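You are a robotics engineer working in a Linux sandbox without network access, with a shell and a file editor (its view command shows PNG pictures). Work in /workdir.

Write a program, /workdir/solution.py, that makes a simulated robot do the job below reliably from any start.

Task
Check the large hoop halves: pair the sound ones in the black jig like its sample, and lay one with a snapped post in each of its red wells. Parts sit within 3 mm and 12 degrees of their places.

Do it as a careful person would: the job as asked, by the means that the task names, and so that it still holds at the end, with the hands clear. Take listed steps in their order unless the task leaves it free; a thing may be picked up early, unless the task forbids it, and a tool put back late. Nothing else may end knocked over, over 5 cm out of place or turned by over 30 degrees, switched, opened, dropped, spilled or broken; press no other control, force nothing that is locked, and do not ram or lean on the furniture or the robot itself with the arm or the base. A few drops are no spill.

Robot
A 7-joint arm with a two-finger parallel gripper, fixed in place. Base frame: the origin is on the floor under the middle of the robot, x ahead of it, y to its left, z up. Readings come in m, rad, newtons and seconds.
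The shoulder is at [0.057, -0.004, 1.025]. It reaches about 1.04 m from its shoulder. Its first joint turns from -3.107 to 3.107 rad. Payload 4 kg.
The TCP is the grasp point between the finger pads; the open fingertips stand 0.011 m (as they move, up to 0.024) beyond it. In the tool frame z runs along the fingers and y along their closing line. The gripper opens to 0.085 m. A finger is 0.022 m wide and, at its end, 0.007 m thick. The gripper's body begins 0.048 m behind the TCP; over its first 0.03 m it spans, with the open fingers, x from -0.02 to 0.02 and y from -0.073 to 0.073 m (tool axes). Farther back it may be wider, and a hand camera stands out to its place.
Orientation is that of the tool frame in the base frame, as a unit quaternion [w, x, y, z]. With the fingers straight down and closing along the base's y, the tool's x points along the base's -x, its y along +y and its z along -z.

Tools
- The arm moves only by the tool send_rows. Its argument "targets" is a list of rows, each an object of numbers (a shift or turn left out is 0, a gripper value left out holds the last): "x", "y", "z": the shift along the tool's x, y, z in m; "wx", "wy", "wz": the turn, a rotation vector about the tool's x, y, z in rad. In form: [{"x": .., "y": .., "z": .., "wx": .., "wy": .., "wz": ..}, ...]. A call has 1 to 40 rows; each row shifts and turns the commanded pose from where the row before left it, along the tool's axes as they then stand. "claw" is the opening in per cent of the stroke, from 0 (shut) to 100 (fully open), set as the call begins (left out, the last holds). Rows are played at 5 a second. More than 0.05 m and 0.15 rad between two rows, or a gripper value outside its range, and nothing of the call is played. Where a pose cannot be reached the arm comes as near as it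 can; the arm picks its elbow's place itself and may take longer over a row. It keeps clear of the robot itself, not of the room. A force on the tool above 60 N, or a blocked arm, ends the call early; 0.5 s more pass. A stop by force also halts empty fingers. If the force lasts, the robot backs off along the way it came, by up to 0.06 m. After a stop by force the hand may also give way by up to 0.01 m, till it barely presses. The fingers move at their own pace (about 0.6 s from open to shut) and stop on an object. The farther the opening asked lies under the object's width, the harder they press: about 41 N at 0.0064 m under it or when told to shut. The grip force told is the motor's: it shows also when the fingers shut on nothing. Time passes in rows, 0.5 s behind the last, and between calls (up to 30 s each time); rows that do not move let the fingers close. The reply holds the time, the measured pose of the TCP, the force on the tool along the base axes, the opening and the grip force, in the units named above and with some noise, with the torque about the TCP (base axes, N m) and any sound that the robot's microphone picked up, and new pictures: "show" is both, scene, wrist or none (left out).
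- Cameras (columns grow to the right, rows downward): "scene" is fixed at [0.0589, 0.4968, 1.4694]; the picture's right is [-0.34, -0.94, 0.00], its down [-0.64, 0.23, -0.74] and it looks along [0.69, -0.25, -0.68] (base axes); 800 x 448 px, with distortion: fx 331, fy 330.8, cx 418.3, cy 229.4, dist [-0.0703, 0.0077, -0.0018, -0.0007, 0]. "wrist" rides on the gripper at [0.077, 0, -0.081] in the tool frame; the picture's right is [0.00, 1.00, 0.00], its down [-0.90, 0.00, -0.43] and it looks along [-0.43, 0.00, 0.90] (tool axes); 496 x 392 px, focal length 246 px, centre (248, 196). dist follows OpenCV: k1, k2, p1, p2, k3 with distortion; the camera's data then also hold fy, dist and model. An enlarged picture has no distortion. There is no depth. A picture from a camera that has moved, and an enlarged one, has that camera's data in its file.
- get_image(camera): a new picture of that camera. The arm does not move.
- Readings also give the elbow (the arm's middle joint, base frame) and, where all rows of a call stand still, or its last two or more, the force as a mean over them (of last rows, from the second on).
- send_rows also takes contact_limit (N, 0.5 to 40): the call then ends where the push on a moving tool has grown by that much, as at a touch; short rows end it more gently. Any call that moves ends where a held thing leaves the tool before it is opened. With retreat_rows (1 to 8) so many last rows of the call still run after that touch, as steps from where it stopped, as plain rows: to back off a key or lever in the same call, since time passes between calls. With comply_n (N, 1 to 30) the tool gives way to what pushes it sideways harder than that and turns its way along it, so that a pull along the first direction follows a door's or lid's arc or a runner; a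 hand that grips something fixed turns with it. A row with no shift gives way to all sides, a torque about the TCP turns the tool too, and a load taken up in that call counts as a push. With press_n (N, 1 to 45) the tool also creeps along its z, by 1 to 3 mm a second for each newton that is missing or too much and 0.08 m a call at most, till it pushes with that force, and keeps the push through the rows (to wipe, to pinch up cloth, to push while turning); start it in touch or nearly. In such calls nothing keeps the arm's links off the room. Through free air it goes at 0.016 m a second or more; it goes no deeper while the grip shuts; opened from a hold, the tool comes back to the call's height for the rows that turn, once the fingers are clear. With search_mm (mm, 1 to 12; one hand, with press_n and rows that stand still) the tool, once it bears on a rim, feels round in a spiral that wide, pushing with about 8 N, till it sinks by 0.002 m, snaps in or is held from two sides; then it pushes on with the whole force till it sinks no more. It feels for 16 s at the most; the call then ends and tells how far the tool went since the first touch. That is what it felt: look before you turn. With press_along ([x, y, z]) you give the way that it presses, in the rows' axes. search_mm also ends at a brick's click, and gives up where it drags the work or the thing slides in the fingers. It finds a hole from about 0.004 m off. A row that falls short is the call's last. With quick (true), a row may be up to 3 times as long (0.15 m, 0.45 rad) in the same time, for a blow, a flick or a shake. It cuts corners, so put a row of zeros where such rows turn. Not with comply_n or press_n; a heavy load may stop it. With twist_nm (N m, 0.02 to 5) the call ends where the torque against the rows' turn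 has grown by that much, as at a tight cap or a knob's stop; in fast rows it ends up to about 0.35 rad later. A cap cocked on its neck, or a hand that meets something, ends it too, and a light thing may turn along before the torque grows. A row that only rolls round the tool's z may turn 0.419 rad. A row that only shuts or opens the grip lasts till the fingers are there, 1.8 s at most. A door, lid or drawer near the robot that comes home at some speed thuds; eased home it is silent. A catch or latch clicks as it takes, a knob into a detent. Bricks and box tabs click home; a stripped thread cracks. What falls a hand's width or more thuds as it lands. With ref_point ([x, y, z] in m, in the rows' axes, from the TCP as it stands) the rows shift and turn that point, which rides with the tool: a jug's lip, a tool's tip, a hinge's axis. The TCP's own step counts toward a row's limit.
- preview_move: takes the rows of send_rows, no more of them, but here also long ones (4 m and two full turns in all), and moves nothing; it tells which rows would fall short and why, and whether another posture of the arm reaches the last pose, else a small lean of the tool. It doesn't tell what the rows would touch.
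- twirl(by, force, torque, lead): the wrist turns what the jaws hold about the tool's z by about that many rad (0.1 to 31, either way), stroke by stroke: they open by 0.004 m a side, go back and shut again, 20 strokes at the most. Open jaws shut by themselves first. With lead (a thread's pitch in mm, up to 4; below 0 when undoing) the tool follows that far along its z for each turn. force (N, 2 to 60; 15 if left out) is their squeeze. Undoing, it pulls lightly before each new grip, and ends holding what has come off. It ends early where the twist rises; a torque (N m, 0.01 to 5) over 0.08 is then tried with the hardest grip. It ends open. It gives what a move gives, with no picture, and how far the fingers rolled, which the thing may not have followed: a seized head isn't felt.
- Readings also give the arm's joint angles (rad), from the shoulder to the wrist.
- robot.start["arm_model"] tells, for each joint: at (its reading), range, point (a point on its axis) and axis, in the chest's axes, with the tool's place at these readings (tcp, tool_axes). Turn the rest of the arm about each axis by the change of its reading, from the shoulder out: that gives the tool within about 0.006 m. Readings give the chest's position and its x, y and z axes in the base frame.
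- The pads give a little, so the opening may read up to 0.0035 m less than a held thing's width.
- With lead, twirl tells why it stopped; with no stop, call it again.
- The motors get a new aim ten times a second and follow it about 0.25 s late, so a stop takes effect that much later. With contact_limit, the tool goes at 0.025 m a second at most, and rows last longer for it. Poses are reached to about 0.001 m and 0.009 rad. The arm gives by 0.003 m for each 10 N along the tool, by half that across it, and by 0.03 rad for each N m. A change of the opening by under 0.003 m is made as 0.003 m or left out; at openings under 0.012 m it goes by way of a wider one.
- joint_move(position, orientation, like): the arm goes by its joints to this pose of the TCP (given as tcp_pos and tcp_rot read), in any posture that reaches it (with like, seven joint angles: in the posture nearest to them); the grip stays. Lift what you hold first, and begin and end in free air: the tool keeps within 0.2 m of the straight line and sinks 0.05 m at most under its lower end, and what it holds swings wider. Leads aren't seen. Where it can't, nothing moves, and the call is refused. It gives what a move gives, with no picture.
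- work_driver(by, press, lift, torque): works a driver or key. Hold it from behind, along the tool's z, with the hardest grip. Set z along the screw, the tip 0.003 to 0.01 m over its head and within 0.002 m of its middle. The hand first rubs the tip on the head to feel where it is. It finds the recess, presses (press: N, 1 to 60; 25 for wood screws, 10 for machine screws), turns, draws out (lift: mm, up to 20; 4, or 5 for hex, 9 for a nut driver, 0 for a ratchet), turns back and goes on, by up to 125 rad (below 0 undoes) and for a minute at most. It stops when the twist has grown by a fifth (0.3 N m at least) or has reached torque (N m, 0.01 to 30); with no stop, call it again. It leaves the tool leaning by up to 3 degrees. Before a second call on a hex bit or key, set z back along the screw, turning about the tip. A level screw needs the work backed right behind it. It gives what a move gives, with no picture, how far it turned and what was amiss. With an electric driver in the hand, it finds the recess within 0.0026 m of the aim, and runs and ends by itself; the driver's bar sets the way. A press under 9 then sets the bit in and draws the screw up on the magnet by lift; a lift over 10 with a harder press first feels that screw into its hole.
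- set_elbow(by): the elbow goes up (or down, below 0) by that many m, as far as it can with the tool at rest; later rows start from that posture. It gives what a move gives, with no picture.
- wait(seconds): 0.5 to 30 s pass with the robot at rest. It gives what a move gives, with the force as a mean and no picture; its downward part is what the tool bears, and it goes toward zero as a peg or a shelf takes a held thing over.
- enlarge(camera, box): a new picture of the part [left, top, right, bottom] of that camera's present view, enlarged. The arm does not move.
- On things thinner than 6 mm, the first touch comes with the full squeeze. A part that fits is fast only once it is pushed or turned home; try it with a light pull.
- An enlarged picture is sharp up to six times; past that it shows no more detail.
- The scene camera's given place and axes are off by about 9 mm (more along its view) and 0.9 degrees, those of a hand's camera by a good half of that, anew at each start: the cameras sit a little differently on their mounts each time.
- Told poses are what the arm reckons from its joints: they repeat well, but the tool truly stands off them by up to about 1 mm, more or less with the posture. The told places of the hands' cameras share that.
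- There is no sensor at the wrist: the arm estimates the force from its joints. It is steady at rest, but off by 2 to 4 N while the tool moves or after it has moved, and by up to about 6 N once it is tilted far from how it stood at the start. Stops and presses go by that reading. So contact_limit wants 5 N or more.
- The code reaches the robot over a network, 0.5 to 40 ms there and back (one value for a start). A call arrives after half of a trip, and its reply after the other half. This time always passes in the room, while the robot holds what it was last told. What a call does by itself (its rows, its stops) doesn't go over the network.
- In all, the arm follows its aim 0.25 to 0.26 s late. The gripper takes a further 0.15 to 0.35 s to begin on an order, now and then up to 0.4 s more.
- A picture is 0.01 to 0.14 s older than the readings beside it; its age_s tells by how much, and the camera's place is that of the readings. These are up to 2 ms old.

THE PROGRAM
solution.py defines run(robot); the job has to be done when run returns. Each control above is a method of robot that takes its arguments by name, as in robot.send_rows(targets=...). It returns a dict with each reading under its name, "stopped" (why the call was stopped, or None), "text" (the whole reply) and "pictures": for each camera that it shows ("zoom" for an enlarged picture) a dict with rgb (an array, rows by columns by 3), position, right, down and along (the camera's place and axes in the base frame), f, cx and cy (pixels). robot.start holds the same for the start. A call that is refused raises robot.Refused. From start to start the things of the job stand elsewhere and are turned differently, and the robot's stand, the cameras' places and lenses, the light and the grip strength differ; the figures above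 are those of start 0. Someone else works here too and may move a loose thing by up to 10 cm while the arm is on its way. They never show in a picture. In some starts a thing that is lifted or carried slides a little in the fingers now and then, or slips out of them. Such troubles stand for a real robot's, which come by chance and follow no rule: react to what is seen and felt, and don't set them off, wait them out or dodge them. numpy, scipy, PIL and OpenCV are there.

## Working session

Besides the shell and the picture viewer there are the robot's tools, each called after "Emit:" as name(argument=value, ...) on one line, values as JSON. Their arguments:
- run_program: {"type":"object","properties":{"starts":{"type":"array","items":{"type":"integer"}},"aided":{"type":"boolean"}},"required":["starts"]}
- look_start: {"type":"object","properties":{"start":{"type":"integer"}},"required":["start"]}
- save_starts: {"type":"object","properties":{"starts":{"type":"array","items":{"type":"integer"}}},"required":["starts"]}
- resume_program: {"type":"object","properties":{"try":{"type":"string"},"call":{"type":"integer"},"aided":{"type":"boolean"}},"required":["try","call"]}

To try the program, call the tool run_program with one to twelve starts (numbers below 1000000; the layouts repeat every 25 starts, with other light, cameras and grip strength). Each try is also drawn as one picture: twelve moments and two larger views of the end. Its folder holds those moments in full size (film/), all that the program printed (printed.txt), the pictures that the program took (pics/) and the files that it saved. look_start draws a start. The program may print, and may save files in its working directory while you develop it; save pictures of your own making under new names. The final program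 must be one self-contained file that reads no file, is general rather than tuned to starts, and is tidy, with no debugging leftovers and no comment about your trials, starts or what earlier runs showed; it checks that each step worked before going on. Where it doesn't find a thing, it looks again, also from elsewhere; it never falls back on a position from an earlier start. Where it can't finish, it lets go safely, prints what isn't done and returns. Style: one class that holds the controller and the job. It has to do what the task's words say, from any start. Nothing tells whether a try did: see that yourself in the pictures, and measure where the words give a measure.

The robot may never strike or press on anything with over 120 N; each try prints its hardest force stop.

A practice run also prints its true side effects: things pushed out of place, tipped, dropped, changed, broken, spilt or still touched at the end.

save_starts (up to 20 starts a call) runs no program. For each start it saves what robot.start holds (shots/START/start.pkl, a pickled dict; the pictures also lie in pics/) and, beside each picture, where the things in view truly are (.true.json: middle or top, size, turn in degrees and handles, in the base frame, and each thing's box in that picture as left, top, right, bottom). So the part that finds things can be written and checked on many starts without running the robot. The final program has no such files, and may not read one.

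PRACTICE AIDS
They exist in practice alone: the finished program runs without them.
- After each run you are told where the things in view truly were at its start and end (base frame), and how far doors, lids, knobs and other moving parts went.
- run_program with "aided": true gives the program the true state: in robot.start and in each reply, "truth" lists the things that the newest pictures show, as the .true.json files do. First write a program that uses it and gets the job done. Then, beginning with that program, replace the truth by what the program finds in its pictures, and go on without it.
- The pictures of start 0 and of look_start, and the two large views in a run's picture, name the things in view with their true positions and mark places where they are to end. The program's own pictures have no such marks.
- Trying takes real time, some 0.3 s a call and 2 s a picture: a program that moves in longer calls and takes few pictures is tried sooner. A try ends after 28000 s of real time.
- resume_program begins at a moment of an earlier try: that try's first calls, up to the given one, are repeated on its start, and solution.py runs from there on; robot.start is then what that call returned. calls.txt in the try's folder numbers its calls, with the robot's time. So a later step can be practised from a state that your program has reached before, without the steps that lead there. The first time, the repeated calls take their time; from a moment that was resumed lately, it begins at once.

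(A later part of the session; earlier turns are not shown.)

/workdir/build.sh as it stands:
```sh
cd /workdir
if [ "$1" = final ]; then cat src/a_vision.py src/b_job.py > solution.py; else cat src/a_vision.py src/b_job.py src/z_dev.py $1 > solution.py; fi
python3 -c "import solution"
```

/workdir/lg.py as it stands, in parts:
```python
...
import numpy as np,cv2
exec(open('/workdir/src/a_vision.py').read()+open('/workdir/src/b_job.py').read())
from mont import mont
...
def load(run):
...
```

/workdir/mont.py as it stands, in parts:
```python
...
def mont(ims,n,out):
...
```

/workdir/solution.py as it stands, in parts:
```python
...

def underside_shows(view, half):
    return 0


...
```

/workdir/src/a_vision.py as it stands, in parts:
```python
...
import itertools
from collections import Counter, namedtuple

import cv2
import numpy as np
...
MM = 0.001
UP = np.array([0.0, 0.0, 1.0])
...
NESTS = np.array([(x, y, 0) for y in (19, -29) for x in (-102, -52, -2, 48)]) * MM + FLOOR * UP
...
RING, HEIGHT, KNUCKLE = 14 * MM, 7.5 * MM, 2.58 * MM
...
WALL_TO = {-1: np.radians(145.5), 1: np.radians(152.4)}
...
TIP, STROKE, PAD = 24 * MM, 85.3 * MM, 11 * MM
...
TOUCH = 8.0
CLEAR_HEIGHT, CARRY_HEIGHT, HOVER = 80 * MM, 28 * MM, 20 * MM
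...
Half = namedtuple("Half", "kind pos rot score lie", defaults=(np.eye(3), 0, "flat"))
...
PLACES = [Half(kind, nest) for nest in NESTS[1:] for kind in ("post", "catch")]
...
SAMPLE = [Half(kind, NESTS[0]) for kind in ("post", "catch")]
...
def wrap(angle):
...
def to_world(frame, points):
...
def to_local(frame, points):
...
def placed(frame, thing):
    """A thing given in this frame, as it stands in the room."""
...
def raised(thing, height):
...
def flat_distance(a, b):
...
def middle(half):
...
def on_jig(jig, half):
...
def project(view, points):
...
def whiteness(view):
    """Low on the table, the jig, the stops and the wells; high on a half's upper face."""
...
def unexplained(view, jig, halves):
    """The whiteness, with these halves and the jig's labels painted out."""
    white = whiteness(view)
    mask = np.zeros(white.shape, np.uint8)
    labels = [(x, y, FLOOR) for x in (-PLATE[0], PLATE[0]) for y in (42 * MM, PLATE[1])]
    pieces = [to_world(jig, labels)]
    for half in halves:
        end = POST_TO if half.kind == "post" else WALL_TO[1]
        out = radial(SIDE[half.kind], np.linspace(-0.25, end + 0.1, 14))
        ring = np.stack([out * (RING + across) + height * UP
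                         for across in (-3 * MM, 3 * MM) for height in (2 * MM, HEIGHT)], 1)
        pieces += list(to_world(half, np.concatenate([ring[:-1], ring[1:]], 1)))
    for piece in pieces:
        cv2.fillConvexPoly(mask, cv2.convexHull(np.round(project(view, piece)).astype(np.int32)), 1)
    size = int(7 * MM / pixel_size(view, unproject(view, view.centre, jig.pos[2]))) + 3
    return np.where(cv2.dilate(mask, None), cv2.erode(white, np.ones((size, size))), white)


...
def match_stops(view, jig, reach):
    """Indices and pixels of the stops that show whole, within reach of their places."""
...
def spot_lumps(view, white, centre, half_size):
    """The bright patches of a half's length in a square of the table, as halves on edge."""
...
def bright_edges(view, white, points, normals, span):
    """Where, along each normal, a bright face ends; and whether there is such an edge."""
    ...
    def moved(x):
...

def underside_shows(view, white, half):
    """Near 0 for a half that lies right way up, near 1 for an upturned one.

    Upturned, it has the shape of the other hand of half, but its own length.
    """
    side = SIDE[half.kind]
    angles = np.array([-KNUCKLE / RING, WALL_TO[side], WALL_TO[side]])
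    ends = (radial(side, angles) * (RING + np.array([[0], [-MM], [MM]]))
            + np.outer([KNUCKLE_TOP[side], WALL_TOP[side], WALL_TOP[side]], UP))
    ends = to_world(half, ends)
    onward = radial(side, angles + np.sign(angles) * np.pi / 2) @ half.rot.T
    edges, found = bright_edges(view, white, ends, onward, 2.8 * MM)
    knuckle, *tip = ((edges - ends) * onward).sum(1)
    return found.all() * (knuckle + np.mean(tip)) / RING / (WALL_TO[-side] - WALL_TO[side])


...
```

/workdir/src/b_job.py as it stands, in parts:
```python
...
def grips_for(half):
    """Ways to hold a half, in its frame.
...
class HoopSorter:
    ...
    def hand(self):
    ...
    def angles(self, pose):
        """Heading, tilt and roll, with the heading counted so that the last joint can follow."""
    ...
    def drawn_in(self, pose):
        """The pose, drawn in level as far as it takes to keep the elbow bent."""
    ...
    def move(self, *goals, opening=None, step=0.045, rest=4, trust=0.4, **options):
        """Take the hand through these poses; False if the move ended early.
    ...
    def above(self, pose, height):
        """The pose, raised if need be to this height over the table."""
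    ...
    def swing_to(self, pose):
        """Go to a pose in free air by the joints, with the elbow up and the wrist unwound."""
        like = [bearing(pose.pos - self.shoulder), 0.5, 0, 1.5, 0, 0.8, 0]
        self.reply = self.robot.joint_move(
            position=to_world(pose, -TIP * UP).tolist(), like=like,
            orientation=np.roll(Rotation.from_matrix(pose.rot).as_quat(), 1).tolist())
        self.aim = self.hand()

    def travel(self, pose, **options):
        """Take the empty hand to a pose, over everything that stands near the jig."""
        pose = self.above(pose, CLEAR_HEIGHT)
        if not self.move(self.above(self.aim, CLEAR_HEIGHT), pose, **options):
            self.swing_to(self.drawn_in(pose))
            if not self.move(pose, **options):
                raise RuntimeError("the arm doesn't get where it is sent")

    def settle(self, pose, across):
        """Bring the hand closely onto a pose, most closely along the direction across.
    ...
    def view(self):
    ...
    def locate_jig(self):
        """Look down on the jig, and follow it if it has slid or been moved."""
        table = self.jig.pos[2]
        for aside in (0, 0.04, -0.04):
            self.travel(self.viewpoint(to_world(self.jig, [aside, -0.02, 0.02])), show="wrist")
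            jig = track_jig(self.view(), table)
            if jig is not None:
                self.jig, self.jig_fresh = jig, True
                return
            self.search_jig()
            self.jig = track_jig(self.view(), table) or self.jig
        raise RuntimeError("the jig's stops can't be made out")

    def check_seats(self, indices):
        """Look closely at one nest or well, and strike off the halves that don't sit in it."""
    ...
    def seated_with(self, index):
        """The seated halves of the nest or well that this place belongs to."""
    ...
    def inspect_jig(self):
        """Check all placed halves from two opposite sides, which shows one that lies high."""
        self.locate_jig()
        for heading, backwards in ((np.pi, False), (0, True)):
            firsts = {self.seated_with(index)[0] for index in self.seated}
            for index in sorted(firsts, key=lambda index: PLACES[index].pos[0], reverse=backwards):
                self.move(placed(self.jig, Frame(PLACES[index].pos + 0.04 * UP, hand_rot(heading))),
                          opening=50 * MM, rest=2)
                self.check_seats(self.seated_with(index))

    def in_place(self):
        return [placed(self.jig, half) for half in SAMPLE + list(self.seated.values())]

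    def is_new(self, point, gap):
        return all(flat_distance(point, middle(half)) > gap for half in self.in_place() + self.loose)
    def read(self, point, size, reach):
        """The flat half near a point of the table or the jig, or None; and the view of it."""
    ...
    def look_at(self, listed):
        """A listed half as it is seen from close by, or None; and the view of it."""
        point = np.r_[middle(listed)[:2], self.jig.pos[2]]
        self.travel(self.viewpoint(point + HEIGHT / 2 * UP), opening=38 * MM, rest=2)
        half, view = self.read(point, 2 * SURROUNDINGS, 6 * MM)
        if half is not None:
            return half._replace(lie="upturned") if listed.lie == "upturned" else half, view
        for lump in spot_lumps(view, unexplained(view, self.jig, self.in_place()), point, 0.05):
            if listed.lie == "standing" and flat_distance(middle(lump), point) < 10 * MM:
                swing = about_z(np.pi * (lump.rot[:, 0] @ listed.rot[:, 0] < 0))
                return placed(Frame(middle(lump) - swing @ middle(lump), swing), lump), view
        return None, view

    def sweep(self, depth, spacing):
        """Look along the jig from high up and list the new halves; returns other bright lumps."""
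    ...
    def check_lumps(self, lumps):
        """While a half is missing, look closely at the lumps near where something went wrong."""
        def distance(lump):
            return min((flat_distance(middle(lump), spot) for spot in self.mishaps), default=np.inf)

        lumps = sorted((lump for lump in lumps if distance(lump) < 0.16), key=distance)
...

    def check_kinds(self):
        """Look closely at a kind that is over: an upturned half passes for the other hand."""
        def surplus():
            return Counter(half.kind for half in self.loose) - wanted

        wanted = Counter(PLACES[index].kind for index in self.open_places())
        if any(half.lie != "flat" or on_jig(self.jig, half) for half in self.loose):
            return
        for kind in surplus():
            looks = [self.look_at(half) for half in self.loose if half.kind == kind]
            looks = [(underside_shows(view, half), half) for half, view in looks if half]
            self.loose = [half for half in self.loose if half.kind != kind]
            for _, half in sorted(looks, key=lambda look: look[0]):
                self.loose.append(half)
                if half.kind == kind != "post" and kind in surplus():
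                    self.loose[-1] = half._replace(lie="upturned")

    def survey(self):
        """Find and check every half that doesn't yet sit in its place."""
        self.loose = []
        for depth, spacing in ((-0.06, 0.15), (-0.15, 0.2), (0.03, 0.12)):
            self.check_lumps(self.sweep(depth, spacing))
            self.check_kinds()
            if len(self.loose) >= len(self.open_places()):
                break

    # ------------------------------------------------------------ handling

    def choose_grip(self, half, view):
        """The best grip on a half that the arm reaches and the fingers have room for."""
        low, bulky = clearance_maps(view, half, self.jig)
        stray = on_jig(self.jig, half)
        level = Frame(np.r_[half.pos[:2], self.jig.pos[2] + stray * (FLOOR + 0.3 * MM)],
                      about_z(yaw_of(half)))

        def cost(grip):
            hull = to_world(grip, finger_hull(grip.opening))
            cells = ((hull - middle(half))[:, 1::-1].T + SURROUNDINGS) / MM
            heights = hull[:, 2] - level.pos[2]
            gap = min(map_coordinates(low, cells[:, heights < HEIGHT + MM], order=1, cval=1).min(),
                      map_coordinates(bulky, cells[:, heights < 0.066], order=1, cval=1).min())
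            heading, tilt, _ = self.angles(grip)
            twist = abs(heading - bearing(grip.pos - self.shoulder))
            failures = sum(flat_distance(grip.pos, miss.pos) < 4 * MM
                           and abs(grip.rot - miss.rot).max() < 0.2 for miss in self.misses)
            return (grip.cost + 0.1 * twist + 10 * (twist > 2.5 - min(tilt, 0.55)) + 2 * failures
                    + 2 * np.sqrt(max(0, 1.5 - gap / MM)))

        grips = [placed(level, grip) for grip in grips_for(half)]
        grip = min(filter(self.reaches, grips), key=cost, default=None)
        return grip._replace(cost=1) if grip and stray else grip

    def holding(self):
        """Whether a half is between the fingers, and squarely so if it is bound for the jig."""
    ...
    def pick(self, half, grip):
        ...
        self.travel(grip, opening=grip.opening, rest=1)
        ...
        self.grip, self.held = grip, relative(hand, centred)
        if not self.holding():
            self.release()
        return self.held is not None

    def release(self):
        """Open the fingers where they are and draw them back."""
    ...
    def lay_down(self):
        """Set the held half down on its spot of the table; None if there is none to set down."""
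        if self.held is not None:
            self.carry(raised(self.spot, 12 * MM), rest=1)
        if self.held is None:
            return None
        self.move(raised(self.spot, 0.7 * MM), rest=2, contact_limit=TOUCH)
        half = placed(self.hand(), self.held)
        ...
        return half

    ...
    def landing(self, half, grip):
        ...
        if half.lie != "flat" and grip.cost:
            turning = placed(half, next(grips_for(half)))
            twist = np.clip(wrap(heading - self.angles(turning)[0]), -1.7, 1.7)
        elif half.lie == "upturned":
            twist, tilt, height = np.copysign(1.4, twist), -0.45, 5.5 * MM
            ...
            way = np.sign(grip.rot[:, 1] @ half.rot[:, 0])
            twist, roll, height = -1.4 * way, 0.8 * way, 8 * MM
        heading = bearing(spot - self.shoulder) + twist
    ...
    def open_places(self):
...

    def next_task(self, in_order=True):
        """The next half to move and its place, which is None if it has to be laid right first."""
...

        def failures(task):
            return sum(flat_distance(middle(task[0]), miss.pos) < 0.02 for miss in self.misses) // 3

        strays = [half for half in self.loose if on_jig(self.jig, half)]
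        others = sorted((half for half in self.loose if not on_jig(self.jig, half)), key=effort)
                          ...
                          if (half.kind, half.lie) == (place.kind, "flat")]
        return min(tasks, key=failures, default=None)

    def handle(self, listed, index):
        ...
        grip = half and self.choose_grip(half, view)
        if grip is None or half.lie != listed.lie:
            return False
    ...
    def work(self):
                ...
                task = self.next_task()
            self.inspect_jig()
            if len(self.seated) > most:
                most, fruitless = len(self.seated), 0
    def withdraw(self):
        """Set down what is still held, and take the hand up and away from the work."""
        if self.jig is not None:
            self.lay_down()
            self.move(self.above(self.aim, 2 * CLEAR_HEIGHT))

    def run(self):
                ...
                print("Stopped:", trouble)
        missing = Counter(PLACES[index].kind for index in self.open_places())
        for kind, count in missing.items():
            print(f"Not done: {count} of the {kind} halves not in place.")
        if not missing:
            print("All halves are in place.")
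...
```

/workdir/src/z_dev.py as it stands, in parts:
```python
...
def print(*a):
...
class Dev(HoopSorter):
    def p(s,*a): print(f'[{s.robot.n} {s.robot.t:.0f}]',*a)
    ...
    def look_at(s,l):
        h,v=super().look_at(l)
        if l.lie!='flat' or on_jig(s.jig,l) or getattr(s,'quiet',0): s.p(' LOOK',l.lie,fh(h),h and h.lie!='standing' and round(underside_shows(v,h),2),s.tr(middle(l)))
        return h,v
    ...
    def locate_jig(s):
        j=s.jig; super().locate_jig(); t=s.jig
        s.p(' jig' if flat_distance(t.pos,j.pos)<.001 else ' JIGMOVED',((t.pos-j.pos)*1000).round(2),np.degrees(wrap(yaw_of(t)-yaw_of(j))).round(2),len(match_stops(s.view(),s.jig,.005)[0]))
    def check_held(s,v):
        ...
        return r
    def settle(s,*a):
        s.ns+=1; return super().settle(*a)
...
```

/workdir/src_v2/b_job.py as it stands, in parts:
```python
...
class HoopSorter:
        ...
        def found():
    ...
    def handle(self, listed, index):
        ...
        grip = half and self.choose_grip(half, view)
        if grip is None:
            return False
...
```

```bash
cd /workdir && python3 - <<'EOF'
a=open('src/a_vision.py').read(); b=open('src/b_job.py').read()
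def rep(s,o,n):
    assert s.count(o)==1,(s.count(o),o); return s.replace(o,n)
a=rep(a,'''    knuckle, *tip = ((edges - ends) * onward).sum(1)
    return found.all() * (knuckle + np.mean(tip)) / RING / (WALL_TO[-side] - WALL_TO[side])
''','''    knuckle, *tip = np.where(found, ((edges - ends) * onward).sum(1), np.inf)
    excess = (knuckle + min(tip)) / RING
    return excess / (WALL_TO[-side] - WALL_TO[side]) if np.isfinite(excess) else 0
''')
a=rep(a,"def underside_shows(view, white, half):","def underside_shows(view, half):")
a=rep(a,"bright_edges(view, white, ends, onward, 2.8 * MM)","bright_edges(view, whiteness(view), ends, onward, 2.8 * MM)")
a=rep(a,"from collections import Counter, namedtuple\n","from collections import Counter, namedtuple\nfrom contextlib import suppress\n")
b=rep(b,'''        self.reply = self.robot.joint_move(
            position=to_world(pose, -TIP * UP).tolist(), like=like,
            orientation=np.roll(Rotation.from_matrix(pose.rot).as_quat(), 1).tolist())
        self.aim = self.hand()
''','''        with suppress(self.robot.Refused):
            self.reply = self.robot.joint_move(
                position=to_world(pose, -TIP * UP).tolist(), like=like,
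                orientation=np.roll(Rotation.from_matrix(pose.rot).as_quat(), 1).tolist())
            self.aim = self.hand()
''')
b=rep(b,'''        """Take the empty hand to a pose, over everything that stands near the jig."""
        pose = self.above(pose, CLEAR_HEIGHT)
        if not self.move(self.above(self.aim, CLEAR_HEIGHT), pose, **options):
            self.swing_to(self.drawn_in(pose))
''','''        """Take the hand to a pose, over everything that stands near the jig.

        The arm changes its posture if a joint gets to its end or the wrist has flipped over.
        """
        pose = self.above(pose, CLEAR_HEIGHT)
        arrived = self.move(self.above(self.aim, CLEAR_HEIGHT), pose, **options)
        if not arrived or self.reply["joint angles"][5] < 0:
            self.move(self.above(self.aim, 2 * CLEAR_HEIGHT))
            self.swing_to(self.drawn_in(self.above(pose, 2 * CLEAR_HEIGHT)))
''')
b=rep(b,'''        """Look down on the jig, and follow it if it has slid or been moved."""
        table = self.jig.pos[2]
''','''        """Look down on the jig and take its place anew; True if it has moved."""
        before, table = to_world(self.jig, NESTS), self.jig.pos[2]
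''')
b=rep(b,'''                self.jig, self.jig_fresh = jig, True
                return
''','''                self.jig, self.jig_fresh = jig, True
                return flat_distance(to_world(jig, NESTS), before).max() > 1.5 * MM
''')
b=rep(b,'''        self.locate_jig()
        for heading, backwards in ((np.pi, False), (0, True)):
''','''        listed = dict(self.seated)
        for heading, backwards in ((np.pi, False), (0, True)):
''')
b=rep(b,'''                self.check_seats(self.seated_with(index))

    def in_place''','''                self.check_seats(self.seated_with(index))
        if len(self.seated) < len(listed) and self.locate_jig():
            self.seated = listed
            self.inspect_jig()

    def in_place''')
b=rep(b,'''            self.inspect_jig()
            if len(self.seated) > most:''','''            self.locate_jig()
            self.inspect_jig()
            if len(self.seated) > most:''')
b=rep(b,'''        if half is not None:
            return half._replace(lie="upturned") if listed.lie == "upturned" else half, view
''','''        if half is not None:
            upturned = not on_jig(self.jig, half) and underside_shows(view, half) > 0.55
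            return half._replace(lie="upturned" if upturned else "flat"), view
''')
i=b.index("    def check_kinds(self):");j=b.index("    # ------------------------------------------------------------ handling")
b=b[:i]+'''    def survey(self):
        """Find every half that isn't yet in its place; look closely at a kind that is over."""
        self.loose = []
        for depth, spacing in ((-0.06, 0.15), (-0.15, 0.2), (0.03, 0.12)):
            lumps = self.sweep(depth, spacing)
            if self.locate_jig():
                self.loose = []
                continue
            self.check_lumps(lumps)
            over = Counter(half.kind for half in self.loose if half.lie == "flat") - self.wanted()
            looks = [self.look_at(half)[0] if half.kind in over else half for half in self.loose]
            self.loose = [half for half in looks if half is not None]
            if len(self.loose) >= len(self.open_places()):
                break

'''+b[j:]
b=rep(b,'''    def next_task(self''','''    def wanted(self):
        return Counter(PLACES[index].kind for index in self.open_places())

    def next_task(self''')
b=rep(b,'''        missing = Counter(PLACES[index].kind for index in self.open_places())
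        for kind, count in missing.items():''','''        for kind, count in self.wanted().items():''')
b=rep(b,"        if not missing:","        if not self.wanted():")
b=rep(b,"if grip is None or half.lie != listed.lie:","if grip is None:")
b=rep(b,'''        if not self.holding():
            self.release()
        return arrived and self.held is not None
''','''        if not arrived and self.holding():
            self.travel(pose)
            arrived = self.move(pose, **options)
        if not self.holding():
            self.release()
        return arrived and self.held is not None
''')
b=rep(b,'''            turning = placed(half, next(grips_for(half)))
            twist = np.clip(wrap(heading - self.angles(turning)[0]), -1.7, 1.7)
''','''            facing = self.angles(placed(half, next(grips_for(half))))[0] - outward
            twist = np.clip(wrap(twist + np.copysign(1.2, facing) - facing), -1.7, 1.7)
''')
b=rep(b,"-1.4 * way, 0.8 * way","-0.6 * way, 0.8 * way")
b=rep(b,'''        if self.jig is not None:
            self.lay_down()
''','''        if self.held is not None:
            self.move(raised(self.aim, self.spot.pos[2] - self.aim.pos[2]), contact_limit=TOUCH)
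            self.release()
        if self.jig is not None:
''')
open('src/a_vision.py','w').write(a); open('src/b_job.py','w').write(b)
z=open('src/z_dev.py').read()
z=rep(z,"j=s.jig; super().locate_jig(); t=s.jig","j=s.jig; r=super().locate_jig(); t=s.jig")
z=rep(z,"s.p(' jig' if flat_distance(t.pos,j.pos)<.001 else","s.p(' jig' if not r else")
z=rep(z,"len(match_stops(s.view(),s.jig,.005)[0]))","len(match_stops(s.view(),s.jig,.005)[0])); return r")
z=rep(z,"if l.lie!='flat' or on_jig","if l.lie!='flat' or (h and h.lie!='flat') or on_jig")
z=rep(z,"    def settle(s,*a):","    def swing_to(s,p):\n        q=s.reply['joint angles']; super().swing_to(p)\n        if s.jig: s.p('!! swing',q,s.reply['joint angles'])\n    def settle(s,*a):")
open('src/z_dev.py','w').write(z)
EOF
cat > t16.py <<'EOF'
from lg import *
A=pickle.load(open('/tmp/A.pkl','rb'));R={}
for r in sorted({a[0] for a in A}):
    L={e['n']:e for e in load(r)}
    for a in A:
        if a[0]==r and a[2]=='close': R.setdefault((a[3],round(a[4]/90)),[]).append(underside_shows(L[a[1]]['view'],Half(*a[8])))
for k,m in sorted(R.items()): print(k,len(m),np.percentile(m,[0,5,50,95,100]).round(2))
EOF
python3 t16.py; grep -h ' jig \|JIGMOVED' runs/013_*/dev.txt | cut -c1-80 | head -30; sh build.sh src/x2.py
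```

```text
('bead', 0) 104 [-0.11 -0.07  0.07  0.18  0.24]
('bead', 2) 9 [0.73 0.76 0.82 0.87 0.87]
('brok', 0) 45 [-0.21 -0.2  -0.08  0.03  0.08]
('brok', 2) 18 [1.06 1.06 1.16 1.26 1.26]
('post', 0) 114 [-0.33 -0.27 -0.1   0.04  0.15]
('post', 2) 2 [1.12 1.13 1.15 1.18 1.18]
[335 587]  jig [-0.15 -0.47  0.  ] 0.08 8
[162 278]  jig [-0.14  0.19  0.  ] 0.02 8
[357 592]  jig [-0.07 -0.32  0.  ] -0.02 8
[424 689]  jig [0.14 0.01 0.  ] 0.07 8
[312 546]  jig [ 0.22 -0.02  0.  ] 0.0 8
[410 691]  jig [-0.15  0.06  0.  ] -0.01 8
[148 264]  jig [-0.04 -0.35  0.  ] 0.0 8
[400 672]  jig [0.15 0.3  0.  ] 0.03 8
[332 552]  jig [-0.01  0.18  0.  ] 0.04 8
[308 515]  jig [-0.22  0.03  0.  ] -0.03 8
[117 198]  jig [ 0.22 -0.16  0.  ] 0.0 8
[177 291]  jig [-0.19  0.17  0.  ] 0.02 8
[248 400]  jig [-0.24  0.15  0.  ] -0.05 8
[319 508]  jig [ 0.32 -0.13  0.  ] -0.01 8
[365 567]  jig [-0.07 -0.    0.  ] 0.0 8
[410 629]  jig [0.22 0.09 0.  ] 0.01 8
[457 690]  jig [-0.14 -0.15  0.  ] -0.0 8
[630 955]  jig [-0.08  0.07  0.  ] 0.01 8
[343 571]  jig [-0.11 -0.49  0.  ] -0.05 8
[168 285]  jig [0.06 0.1  0.  ] 0.04 8
[232 376]  jig [-0.2  -0.01  0.  ] -0.0 8
[427 700]  jig [ 0.22 -0.11  0.  ] -0.01 8
[335 560]  jig [ 0.09 -0.02  0.  ] -0.03 8
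[46 75]  jig [-0.34  0.19  0.  ] -0.02 8
[195 302]  jig [ 0.17 -0.15  0.  ] 0.06 8
[236 360]  jig [0.2  0.43 0.  ] -0.03 8
[401 615]  jig [-0.24 -0.21  0.  ] -0.06 8
[463 697]  jig [-0.03 -0.13  0.  ] 0.04 8
[528 776]  jig [ 0.01 -0.11  0.  ] -0.04 8
[590 858]  jig [0.   0.26 0.  ] 0.01 8
```

```bash
cd /workdir && sed -i 's/underside_shows(view, half) > 0.55/underside_shows(view, half) > 0.5/' src/b_job.py && cat > t17.py <<'EOF'
from lg import *
ims=[]
for i in (9,10,11,13,15,17):
    L=[e for e in load(f'13:{i}') if e['cam']=='wrist' and 'survey' in e['stack']][:5]
    out=[]
    for k,e in enumerate(L):
        v,j=e['view'],e['jig']; c=to_world(j,[.15*(k-2),.02,0])
        lumps=spot_lumps(v,unexplained(v,j,[placed(j,h) for h in SAMPLE]),c,.2)
        T=[t['centre'] for t in e['truth'] if 'half' in t['name']]
        im=v.rgb.copy()
        for l in lumps:
            if min(flat_distance(t,middle(l)) for t in T)>.015:
                out.append(tuple((to_local(j,middle(l))[:2]*1000).round().astype(int).tolist())); cv2.circle(im,tuple(project(v,middle(l)).astype(int).tolist()),10,(255,0,0),1)
        if k in (1,3): ims.append(im)
    print(i,out)
mont(ims,4,'/tmp/m.png')
EOF
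python3 t17.py
```

```text
9 [(-115, 120), (-281, 117), (-276, 98), (-141, -165), (-120, -157), (14, 208), (-52, 138), (131, -153), (119, 179)]
10 [(-177, 123), (-100, -158), (-151, 122), (-100, 48), (8, 216), (19, -157), (43, -161), (106, 47), (116, 41), (123, 173), (282, -154), (287, 217)]
11 [(-246, -155), (-115, 120), (-280, 119), (-178, 120), (-145, -153), (-105, 48), (16, 209), (-180, 217), (-153, 122), (-104, 48), (-20, -147), (1, -151), (147, 216), (209, 25), (119, 179), (210, 24)]
13 [(-266, -158), (-242, -155), (-179, 120), (-153, 121), (-101, 48), (105, -159), (129, 216), (232, -153), (256, -158)]
15 [(-276, 102), (-178, 119), (-102, 48), (30, 211), (-153, 121), (-102, 48), (-97, 217), (-40, -150), (-19, -155), (103, 50), (105, -152), (120, 180)]
17 [(-114, 120), (-279, 116), (-285, 95), (-179, 120), (-135, 216), (-126, -154), (-103, -155), (17, 209), (-153, 122), (-101, 48), (19, -150), (103, 50), (169, 42), (146, -152), (118, 181), (270, -156)]
```

View /tmp/m.png

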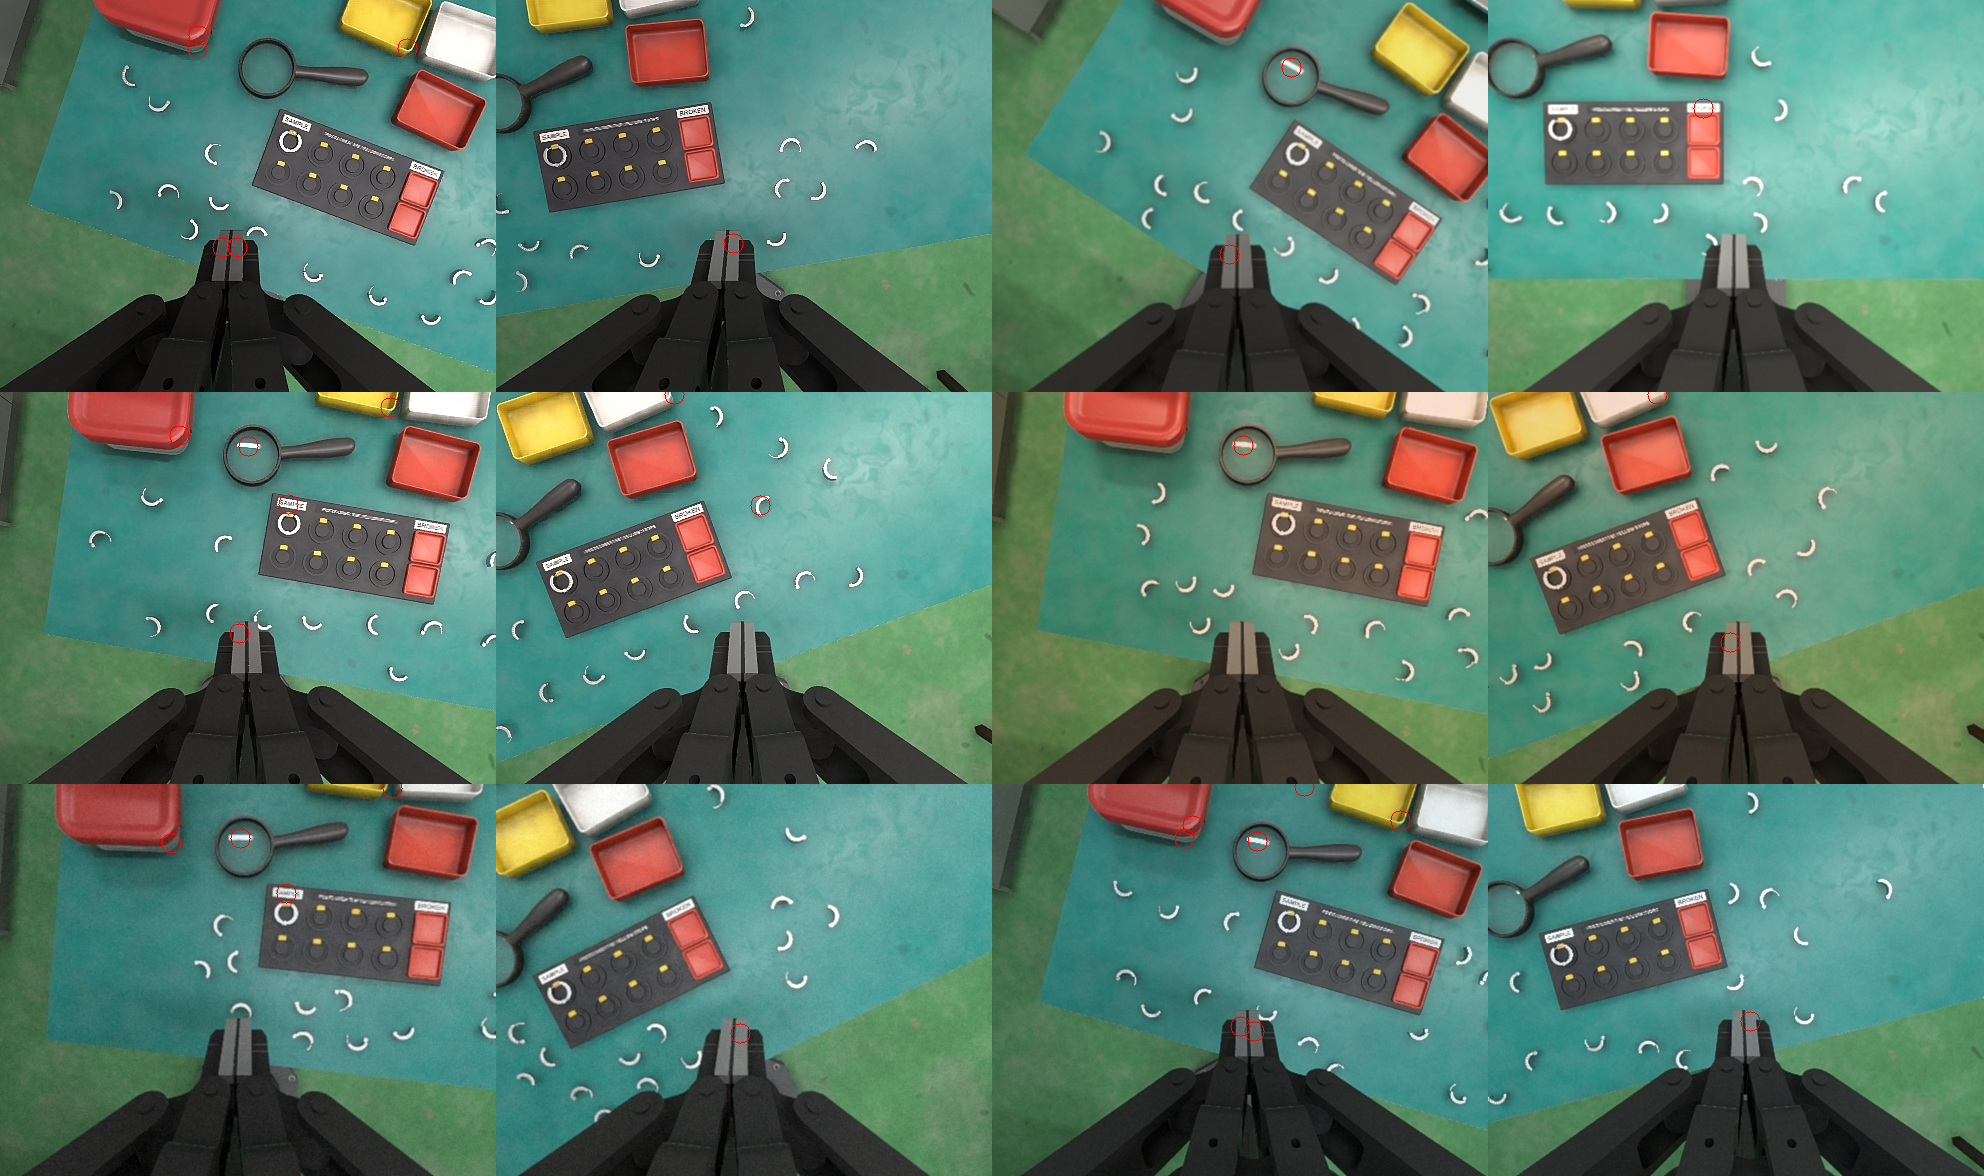

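```bash
cd /workdir && python3 - <<'EOF'
a=open('src/a_vision.py').read(); b=open('src/b_job.py').read()
def rep(s,o,n):
    assert s.count(o)==1,(s.count(o),o); return s.replace(o,n)
a=rep(a,"size = int(7 * MM / pixel_size","size = int(14 * MM / pixel_size")
b=rep(b,'''            return min((flat_distance(middle(lump), spot) for spot in self.mishaps), default=np.inf)
''','''            gaps = [flat_distance(middle(lump), spot) for spot in self.mishaps]
            return min(gaps, default=np.inf) + 0.03 * self.misses_on(lump)
''')
b=rep(b,'''        def failures(task):
            return sum(flat_distance(middle(task[0]), miss.pos) < 0.02 for miss in self.misses) // 3

''','')
b=rep(b,"return min(tasks, key=failures, default=None)","return min(tasks, key=lambda task: self.misses_on(task[0]) // 3, default=None)")
b=rep(b,'''    def choose_grip(self''','''    def misses_on(self, half):
        return sum(flat_distance(middle(half), miss.pos) < 0.02 for miss in self.misses)

    def choose_grip(self''')
b=rep(b,'''if listed.lie == "standing" and flat_distance(middle(lump), point) < 10 * MM:''','''if flat_distance(middle(lump), point) < 10 * MM:''')
open('src/a_vision.py','w').write(a); open('src/b_job.py','w').write(b)
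EOF
python3 t17.py; sh build.sh src/x2.py; rm -rf src_v3; cp -r src src_v3
```

```text
9 [(-115, 120), (-281, 117), (-276, 98), (-141, -165), (-120, -157), (14, 208), (-52, 138), (131, -153), (119, 179)]
10 [(-177, 123), (-100, -158), (-151, 122), (8, 216), (19, -157), (43, -161), (123, 173), (282, -154), (287, 217)]
11 [(-246, -155), (-115, 120), (-280, 119), (-178, 120), (-145, -153), (16, 209), (-180, 217), (-153, 122), (-20, -147), (1, -151), (147, 216), (209, 25), (119, 179), (210, 24)]
13 [(-266, -158), (-242, -155), (-179, 120), (-153, 121), (105, -159), (129, 216), (232, -153), (256, -158)]
15 [(-276, 102), (-178, 119), (30, 211), (-153, 121), (-97, 217), (-40, -150), (-19, -155), (105, -152), (120, 180)]
17 [(-114, 120), (-279, 116), (-285, 95), (-179, 120), (-135, 216), (-126, -154), (-103, -155), (17, 209), (-153, 122), (19, -150), (169, 42), (146, -152), (118, 181), (270, -156)]
```

Emit:
run_program(starts=[25,26,27,28,29,30], aided=true)

```text
start 25: the program ran to its end; ended at 1945 s after 1261 calls; force stops 0; side effects: none; picture: runs/020_start25/film.png
truly, at the start (base frame, m): black pairing jig middle [0.675, -0.05, 0.767], turned -90.0 degrees; post half middle [0.515, -0.12, 0.764], turned -65.0 degrees; beaded catch half middle [0.611, 0.196, 0.764], turned 50.0 degrees; post half middle [0.578, 0.119, 0.764], turned -179.0 degrees; broken hoop half middle [0.538, 0.025, 0.764], turned 117.0 degrees; beaded catch half middle [0.523, -0.025, 0.764], turned -30.0 degrees; post half middle [0.566, 0.229, 0.764], turned 176.0 degrees; beaded catch half middle [0.663, 0.159, 0.764], turned -101.0 degrees; post half middle [0.492, 0.19, 0.764], turned -178.0 degrees; beaded catch half middle [0.735, -0.306, 0.764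], turned 82.0 degrees; post half middle [0.536, -0.231, 0.764], turned -99.0 degrees; beaded catch half middle [0.626, -0.249, 0.764], turned -49.0 degrees; post half middle [0.555, -0.173, 0.764], turned 67.0 degrees; beaded catch half middle [0.566, -0.115, 0.764], turned -89.0 degrees; broken hoop half middle [0.64, -0.366, 0.764], turned 65.0 degrees; post half middle [0.494, -0.303, 0.764], turned 116.0 degrees
truly, at the end (base frame, m): black pairing jig middle [0.675, -0.051, 0.767], turned -90.0 degrees; post half middle [0.646, -0.044, 0.77], turned -91.0 degrees; beaded catch half middle [0.693, -0.106, 0.77], turned -92.0 degrees; post half middle [0.646, -0.093, 0.77], turned -91.0 degrees; broken hoop half middle [0.695, -0.157, 0.771], turned -91.0 degrees; beaded catch half middle [0.692, -0.005, 0.77], turned -90.0 degrees; post half middle [0.645, 0.056, 0.77], turned -91.0 degrees; beaded catch half middle [0.645, 0.045, 0.77], turned -89.0 degrees; post half middle [0.693, 0.007, 0.77], turned -91.0 degrees; beaded catch half middle [0.645, -0.105, 0.77], turned -90.0 degrees; post half middle [0.695, -0.094, 0.77], turned -93.0 degrees; beaded catch half middle [0.645, -0.005, 0.77], turned -90.0 degrees; post half middle [0.694, -0.043, 0.77], turned -92.0 degrees; beaded catch half middle [0.693, -0.055, 0.77], turned -91.0 degrees; broken hoop half middle [0.646, -0.156, 0.771], turned -90.0 degrees; post half middle [0.646, 0.006, 0.77], turned -91.0 degrees
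All halves are in place.

start 26: the program ran to its end; ended at 2700 s after 1769 calls; force stops 0; side effects: none; picture: runs/020_start26/film.png
truly, at the start (base frame, m): black pairing jig middle [0.675, 0.0, 0.767], turned -90.0 degrees; post half middle [0.529, 0.236, 0.764], turned 154.0 degrees; beaded catch half middle [0.568, 0.001, 0.764], turned 90.0 degrees; post half middle [0.59, 0.216, 0.764], turned 105.0 degrees; broken hoop half middle [0.587, 0.109, 0.764], turned -11.0 degrees; beaded catch half middle [0.663, 0.348, 0.764], turned -135.0 degrees; post half middle [0.722, 0.334, 0.764], turned 172.0 degrees; beaded catch half middle [0.633, 0.267, 0.764], turned -167.0 degrees; post half middle [0.532, 0.167, 0.764], turned -130.0 degrees; beaded catch half middle [0.602, -0.265, 0.764], turned -97.0 degrees; post half middle [0.545, -0.339, 0.764], turned -142.0 degrees; beaded catch half middle [0.543, -0.087, 0.764], turned -14.0 degrees; post half middle [0.641, -0.205, 0.764], turned 156.0 degrees; beaded catch half middle [0.781, -0.211, 0.764], turned -91.0 degrees; broken hoop half middle [0.568, -0.196, 0.764], turned 169.0 degrees; post half middle [0.621, -0.34, 0.764], turned 128.0 degrees
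truly, at the end (base frame, m): black pairing jig middle [0.676, -0.006, 0.767], turned -90.0 degrees; post half middle [0.694, 0.001, 0.77], turned -92.0 degrees; beaded catch half middle [0.694, -0.011, 0.77], turned -91.0 degrees; post half middle [0.694, -0.049, 0.77], turned -91.0 degrees; broken hoop half middle [0.647, -0.111, 0.771], turned -91.0 degrees; beaded catch half middle [0.647, -0.011, 0.77], turned -87.0 degrees; post half middle [0.646, -0.049, 0.77], turned -92.0 degrees; beaded catch half middle [0.646, 0.089, 0.77], turned -87.0 degrees; post half middle [0.695, 0.051, 0.77], turned -92.0 degrees; beaded catch half middle [0.694, -0.061, 0.77], turned -90.0 degrees; post half middle [0.646, 0.101, 0.77], turned -89.0 degrees; beaded catch half middle [0.693, 0.039, 0.77], turned -90.0 degrees; post half middle [0.646, 0.051, 0.77], turned -91.0 degrees; beaded catch half middle [0.645, -0.061, 0.77], turned -90.0 degrees; broken hoop half middle [0.696, -0.111, 0.771], turned -91.0 degrees; post half middle [0.647, 0.002, 0.77], turned -90.0 degrees
All halves are in place.

start 27: the program ran to its end; ended at 3050 s after 1898 calls; force stops 0; side effects: none; picture: runs/020_start27/film.png
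truly, at the start (base frame, m): black pairing jig middle [0.675, -0.05, 0.767], turned -90.0 degrees; post half middle [0.559, 0.058, 0.764], turned -125.0 degrees; beaded catch half middle [0.601, 0.14, 0.764], turned 96.0 degrees; post half middle [0.669, 0.175, 0.764], turned -68.0 degrees; broken hoop half middle [0.509, 0.066, 0.764], turned -180.0 degrees; beaded catch half middle [0.64, 0.294, 0.764], turned -104.0 degrees; post half middle [0.583, 0.221, 0.764], turned 1.0 degrees; beaded catch half middle [0.683, 0.121, 0.764], turned 70.0 degrees; post half middle [0.564, -0.026, 0.764], turned 60.0 degrees; beaded catch half middle [0.581, -0.213, 0.764], turned 163.0 degrees; post half middle [0.504, -0.242, 0.764], turned -113.0 degrees; beaded catch half middle [0.685, -0.369, 0.764], turned -2.0 degrees; post half middle [0.838, -0.249, 0.764], turned 41.0 degrees; beaded catch half middle [0.5, -0.076, 0.764], turned -176.0 degrees; broken hoop half middle [0.627, -0.274, 0.764], turned -39.0 degrees; post half middle [0.646, -0.419, 0.764], turned -157.0 degrees
truly, at the end (base frame, m): black pairing jig middle [0.676, -0.051, 0.767], turned -90.0 degrees; post half middle [0.695, -0.044, 0.77], turned -89.0 degrees; beaded catch half middle [0.686, -0.049, 0.773], turned 0.0 degrees; post half middle [0.646, -0.044, 0.77], turned -91.0 degrees; broken hoop half middle [0.696, -0.156, 0.771], turned -90.0 degrees; beaded catch half middle [0.645, 0.044, 0.77], turned -89.0 degrees; post half middle [0.695, -0.094, 0.77], turned -92.0 degrees; beaded catch half middle [0.694, -0.106, 0.77], turned -90.0 degrees; post half middle [0.694, 0.006, 0.77], turned -91.0 degrees; beaded catch half middle [0.695, -0.056, 0.77], turned -88.0 degrees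; post half middle [0.646, 0.055, 0.77], turned -91.0 degrees; beaded catch half middle [0.646, -0.006, 0.77], turned -90.0 degrees; post half middle [0.647, -0.094, 0.77], turned -91.0 degrees; beaded catch half middle [0.694, -0.006, 0.77], turned -89.0 degrees; broken hoop half middle [0.648, -0.156, 0.771], turned -91.0 degrees; post half middle [0.647, 0.006, 0.77], turned -92.0 degrees
Not done: 1 of the catch halves not in place.

start 28: the program ran to its end; ended at 1628 s after 1085 calls; force stops 1, the hardest at 60 N; side effects: none; picture: runs/020_start28/film.png
truly, at the start (base frame, m): black pairing jig middle [0.725, -0.05, 0.767], turned -90.0 degrees; post half middle [0.616, 0.012, 0.764], turned 91.0 degrees; beaded catch half middle [0.639, 0.116, 0.764], turned 81.0 degrees; post half middle [0.676, 0.33, 0.764], turned -115.0 degrees; broken hoop half middle [0.657, 0.183, 0.764], turned 81.0 degrees; beaded catch half middle [0.569, -0.082, 0.764], turned 24.0 degrees; post half middle [0.709, 0.157, 0.764], turned 123.0 degrees; beaded catch half middle [0.69, 0.269, 0.764], turned 17.0 degrees; post half middle [0.562, 0.119, 0.764], turned 80.0 degrees; beaded catch half middle [0.705, -0.355, 0.764], turned -54.0 degrees; post half middle [0.601, -0.229, 0.764], turned -62.0 degrees; beaded catch half middle [0.893, -0.265, 0.764], turned -24.0 degrees; post half middle [0.682, -0.259, 0.764], turned 62.0 degrees; beaded catch half middle [0.569, -0.285, 0.764], turned -151.0 degrees; broken hoop half middle [0.644, -0.324, 0.764], turned -85.0 degrees; post half middle [0.588, -0.165, 0.764], turned -86.0 degrees
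truly, at the end (base frame, m): black pairing jig middle [0.725, -0.05, 0.767], turned -90.0 degrees; post half middle [0.744, 0.008, 0.77], turned -92.0 degrees; beaded catch half middle [0.743, -0.104, 0.77], turned -91.0 degrees; post half middle [0.696, -0.092, 0.77], turned -91.0 degrees; broken hoop half middle [0.746, -0.156, 0.771], turned -90.0 degrees; beaded catch half middle [0.743, -0.005, 0.77], turned -90.0 degrees; post half middle [0.695, 0.008, 0.77], turned -90.0 degrees; beaded catch half middle [0.695, 0.045, 0.77], turned -90.0 degrees; post half middle [0.696, 0.057, 0.77], turned -92.0 degrees; beaded catch half middle [0.694, -0.005, 0.77], turned -89.0 degrees; post half middle [0.744, -0.093, 0.77], turned -92.0 degrees; beaded catch half middle [0.695, -0.104, 0.77], turned -90.0 degrees; post half middle [0.696, -0.042, 0.77], turned -91.0 degrees; beaded catch half middle [0.744, -0.054, 0.77], turned -89.0 degrees; broken hoop half middle [0.696, -0.155, 0.771], turned -90.0 degrees; post half middle [0.744, -0.042, 0.77], turned -91.0 degrees
All halves are in place.

start 29: the program ran to its end; ended at 2148 s after 1395 calls; force stops 0; side effects: none; picture: runs/020_start29/film.png
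truly, at the start (base frame, m): black pairing jig middle [0.675, -0.05, 0.767], turned -90.0 degrees; post half middle [0.562, 0.041, 0.764], turned -14.0 degrees; beaded catch half middle [0.559, -0.108, 0.764], turned 105.0 degrees; post half middle [0.672, 0.169, 0.764], turned 51.0 degrees; broken hoop half middle [0.521, 0.005, 0.764], turned -6.0 degrees; beaded catch half middle [0.607, 0.16, 0.764], turned -87.0 degrees; post half middle [0.534, 0.333, 0.764], turned 124.0 degrees; beaded catch half middle [0.507, 0.168, 0.764], turned -113.0 degrees; post half middle [0.524, 0.246, 0.764], turned 85.0 degrees; beaded catch half middle [0.502, 0.06, 0.764], turned -30.0 degrees; post half middle [0.677, -0.302, 0.764], turned 80.0 degrees; beaded catch half middle [0.547, -0.169, 0.764], turned -149.0 degrees; post half middle [0.742, -0.241, 0.764], turned 162.0 degrees; beaded catch half middle [0.806, -0.255, 0.764], turned 131.0 degrees; broken hoop half middle [0.551, -0.375, 0.764], turned -77.0 degrees; post half middle [0.679, -0.232, 0.764], turned 158.0 degrees
truly, at the end (base frame, m): black pairing jig middle [0.675, -0.05, 0.767], turned -90.0 degrees; post half middle [0.694, -0.044, 0.77], turned -92.0 degrees; beaded catch half middle [0.692, -0.004, 0.77], turned -90.0 degrees; post half middle [0.645, 0.057, 0.77], turned -91.0 degrees; broken hoop half middle [0.695, -0.156, 0.771], turned -91.0 degrees; beaded catch half middle [0.644, -0.055, 0.77], turned -90.0 degrees; post half middle [0.694, -0.094, 0.77], turned -90.0 degrees; beaded catch half middle [0.645, -0.005, 0.77], turned -88.0 degrees; post half middle [0.694, 0.007, 0.77], turned -92.0 degrees; beaded catch half middle [0.644, 0.045, 0.77], turned -90.0 degrees;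 post half middle [0.646, -0.043, 0.77], turned -90.0 degrees; beaded catch half middle [0.693, -0.055, 0.77], turned -90.0 degrees; post half middle [0.646, -0.093, 0.77], turned -90.0 degrees; beaded catch half middle [0.645, -0.105, 0.77], turned -88.0 degrees; broken hoop half middle [0.647, -0.156, 0.771], turned -91.0 degrees; post half middle [0.646, 0.007, 0.77], turned -90.0 degrees
All halves are in place.

start 30: the program ran to its end; ended at 1999 s after 1310 calls; force stops 0; side effects: none; picture: runs/020_start30/film.png
truly, at the start (base frame, m): black pairing jig middle [0.625, 0.3, 0.767], turned -90.0 degrees; post half middle [0.55, 0.133, 0.764], turned -127.0 degrees; beaded catch half middle [0.623, 0.533, 0.764], turned -38.0 degrees; post half middle [0.449, 0.544, 0.764], turned 168.0 degrees; broken hoop half middle [0.511, 0.64, 0.764], turned 56.0 degrees; beaded catch half middle [0.548, 0.478, 0.764], turned -51.0 degrees; post half middle [0.446, 0.409, 0.764], turned -50.0 degrees; beaded catch half middle [0.499, 0.432, 0.764], turned -19.0 degrees; post half middle [0.662, 0.67, 0.764], turned 133.0 degrees; beaded catch half middle [0.544, 0.005, 0.764], turned 14.0 degrees; post half middle [0.65, 0.054, 0.764], turned 111.0 degrees; beaded catch half middle [0.635, -0.011, 0.764], turned 35.0 degrees; post half middle [0.483, -0.056, 0.764], turned 110.0 degrees; beaded catch half middle [0.471, 0.094, 0.764], turned 152.0 degrees; broken hoop half middle [0.495, 0.167, 0.764], turned -3.0 degrees; post half middle [0.714, 0.024, 0.764], turned 132.0 degrees
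truly, at the end (base frame, m): black pairing jig middle [0.625, 0.3, 0.767], turned -90.0 degrees; post half middle [0.644, 0.307, 0.77], turned -91.0 degrees; beaded catch half middle [0.595, 0.245, 0.77], turned -90.0 degrees; post half middle [0.596, 0.307, 0.77], turned -91.0 degrees; broken hoop half middle [0.596, 0.194, 0.771], turned -91.0 degrees; beaded catch half middle [0.595, 0.295, 0.77], turned -90.0 degrees; post half middle [0.644, 0.257, 0.77], turned -92.0 degrees; beaded catch half middle [0.596, 0.395, 0.77], turned -89.0 degrees; post half middle [0.595, 0.257, 0.77], turned -91.0 degrees; beaded catch half middle [0.642, 0.344, 0.77], turned -89.0 degrees; post half middle [0.596, 0.407, 0.77], turned -90.0 degrees; beaded catch half middle [0.643, 0.295, 0.77], turned -89.0 degrees; post half middle [0.643, 0.357, 0.77], turned -90.0 degrees; beaded catch half middle [0.643, 0.245, 0.77], turned -90.0 degrees; broken hoop half middle [0.645, 0.194, 0.771], turned -91.0 degrees; post half middle [0.596, 0.357, 0.77], turned -91.0 degrees
All halves are in place.
```

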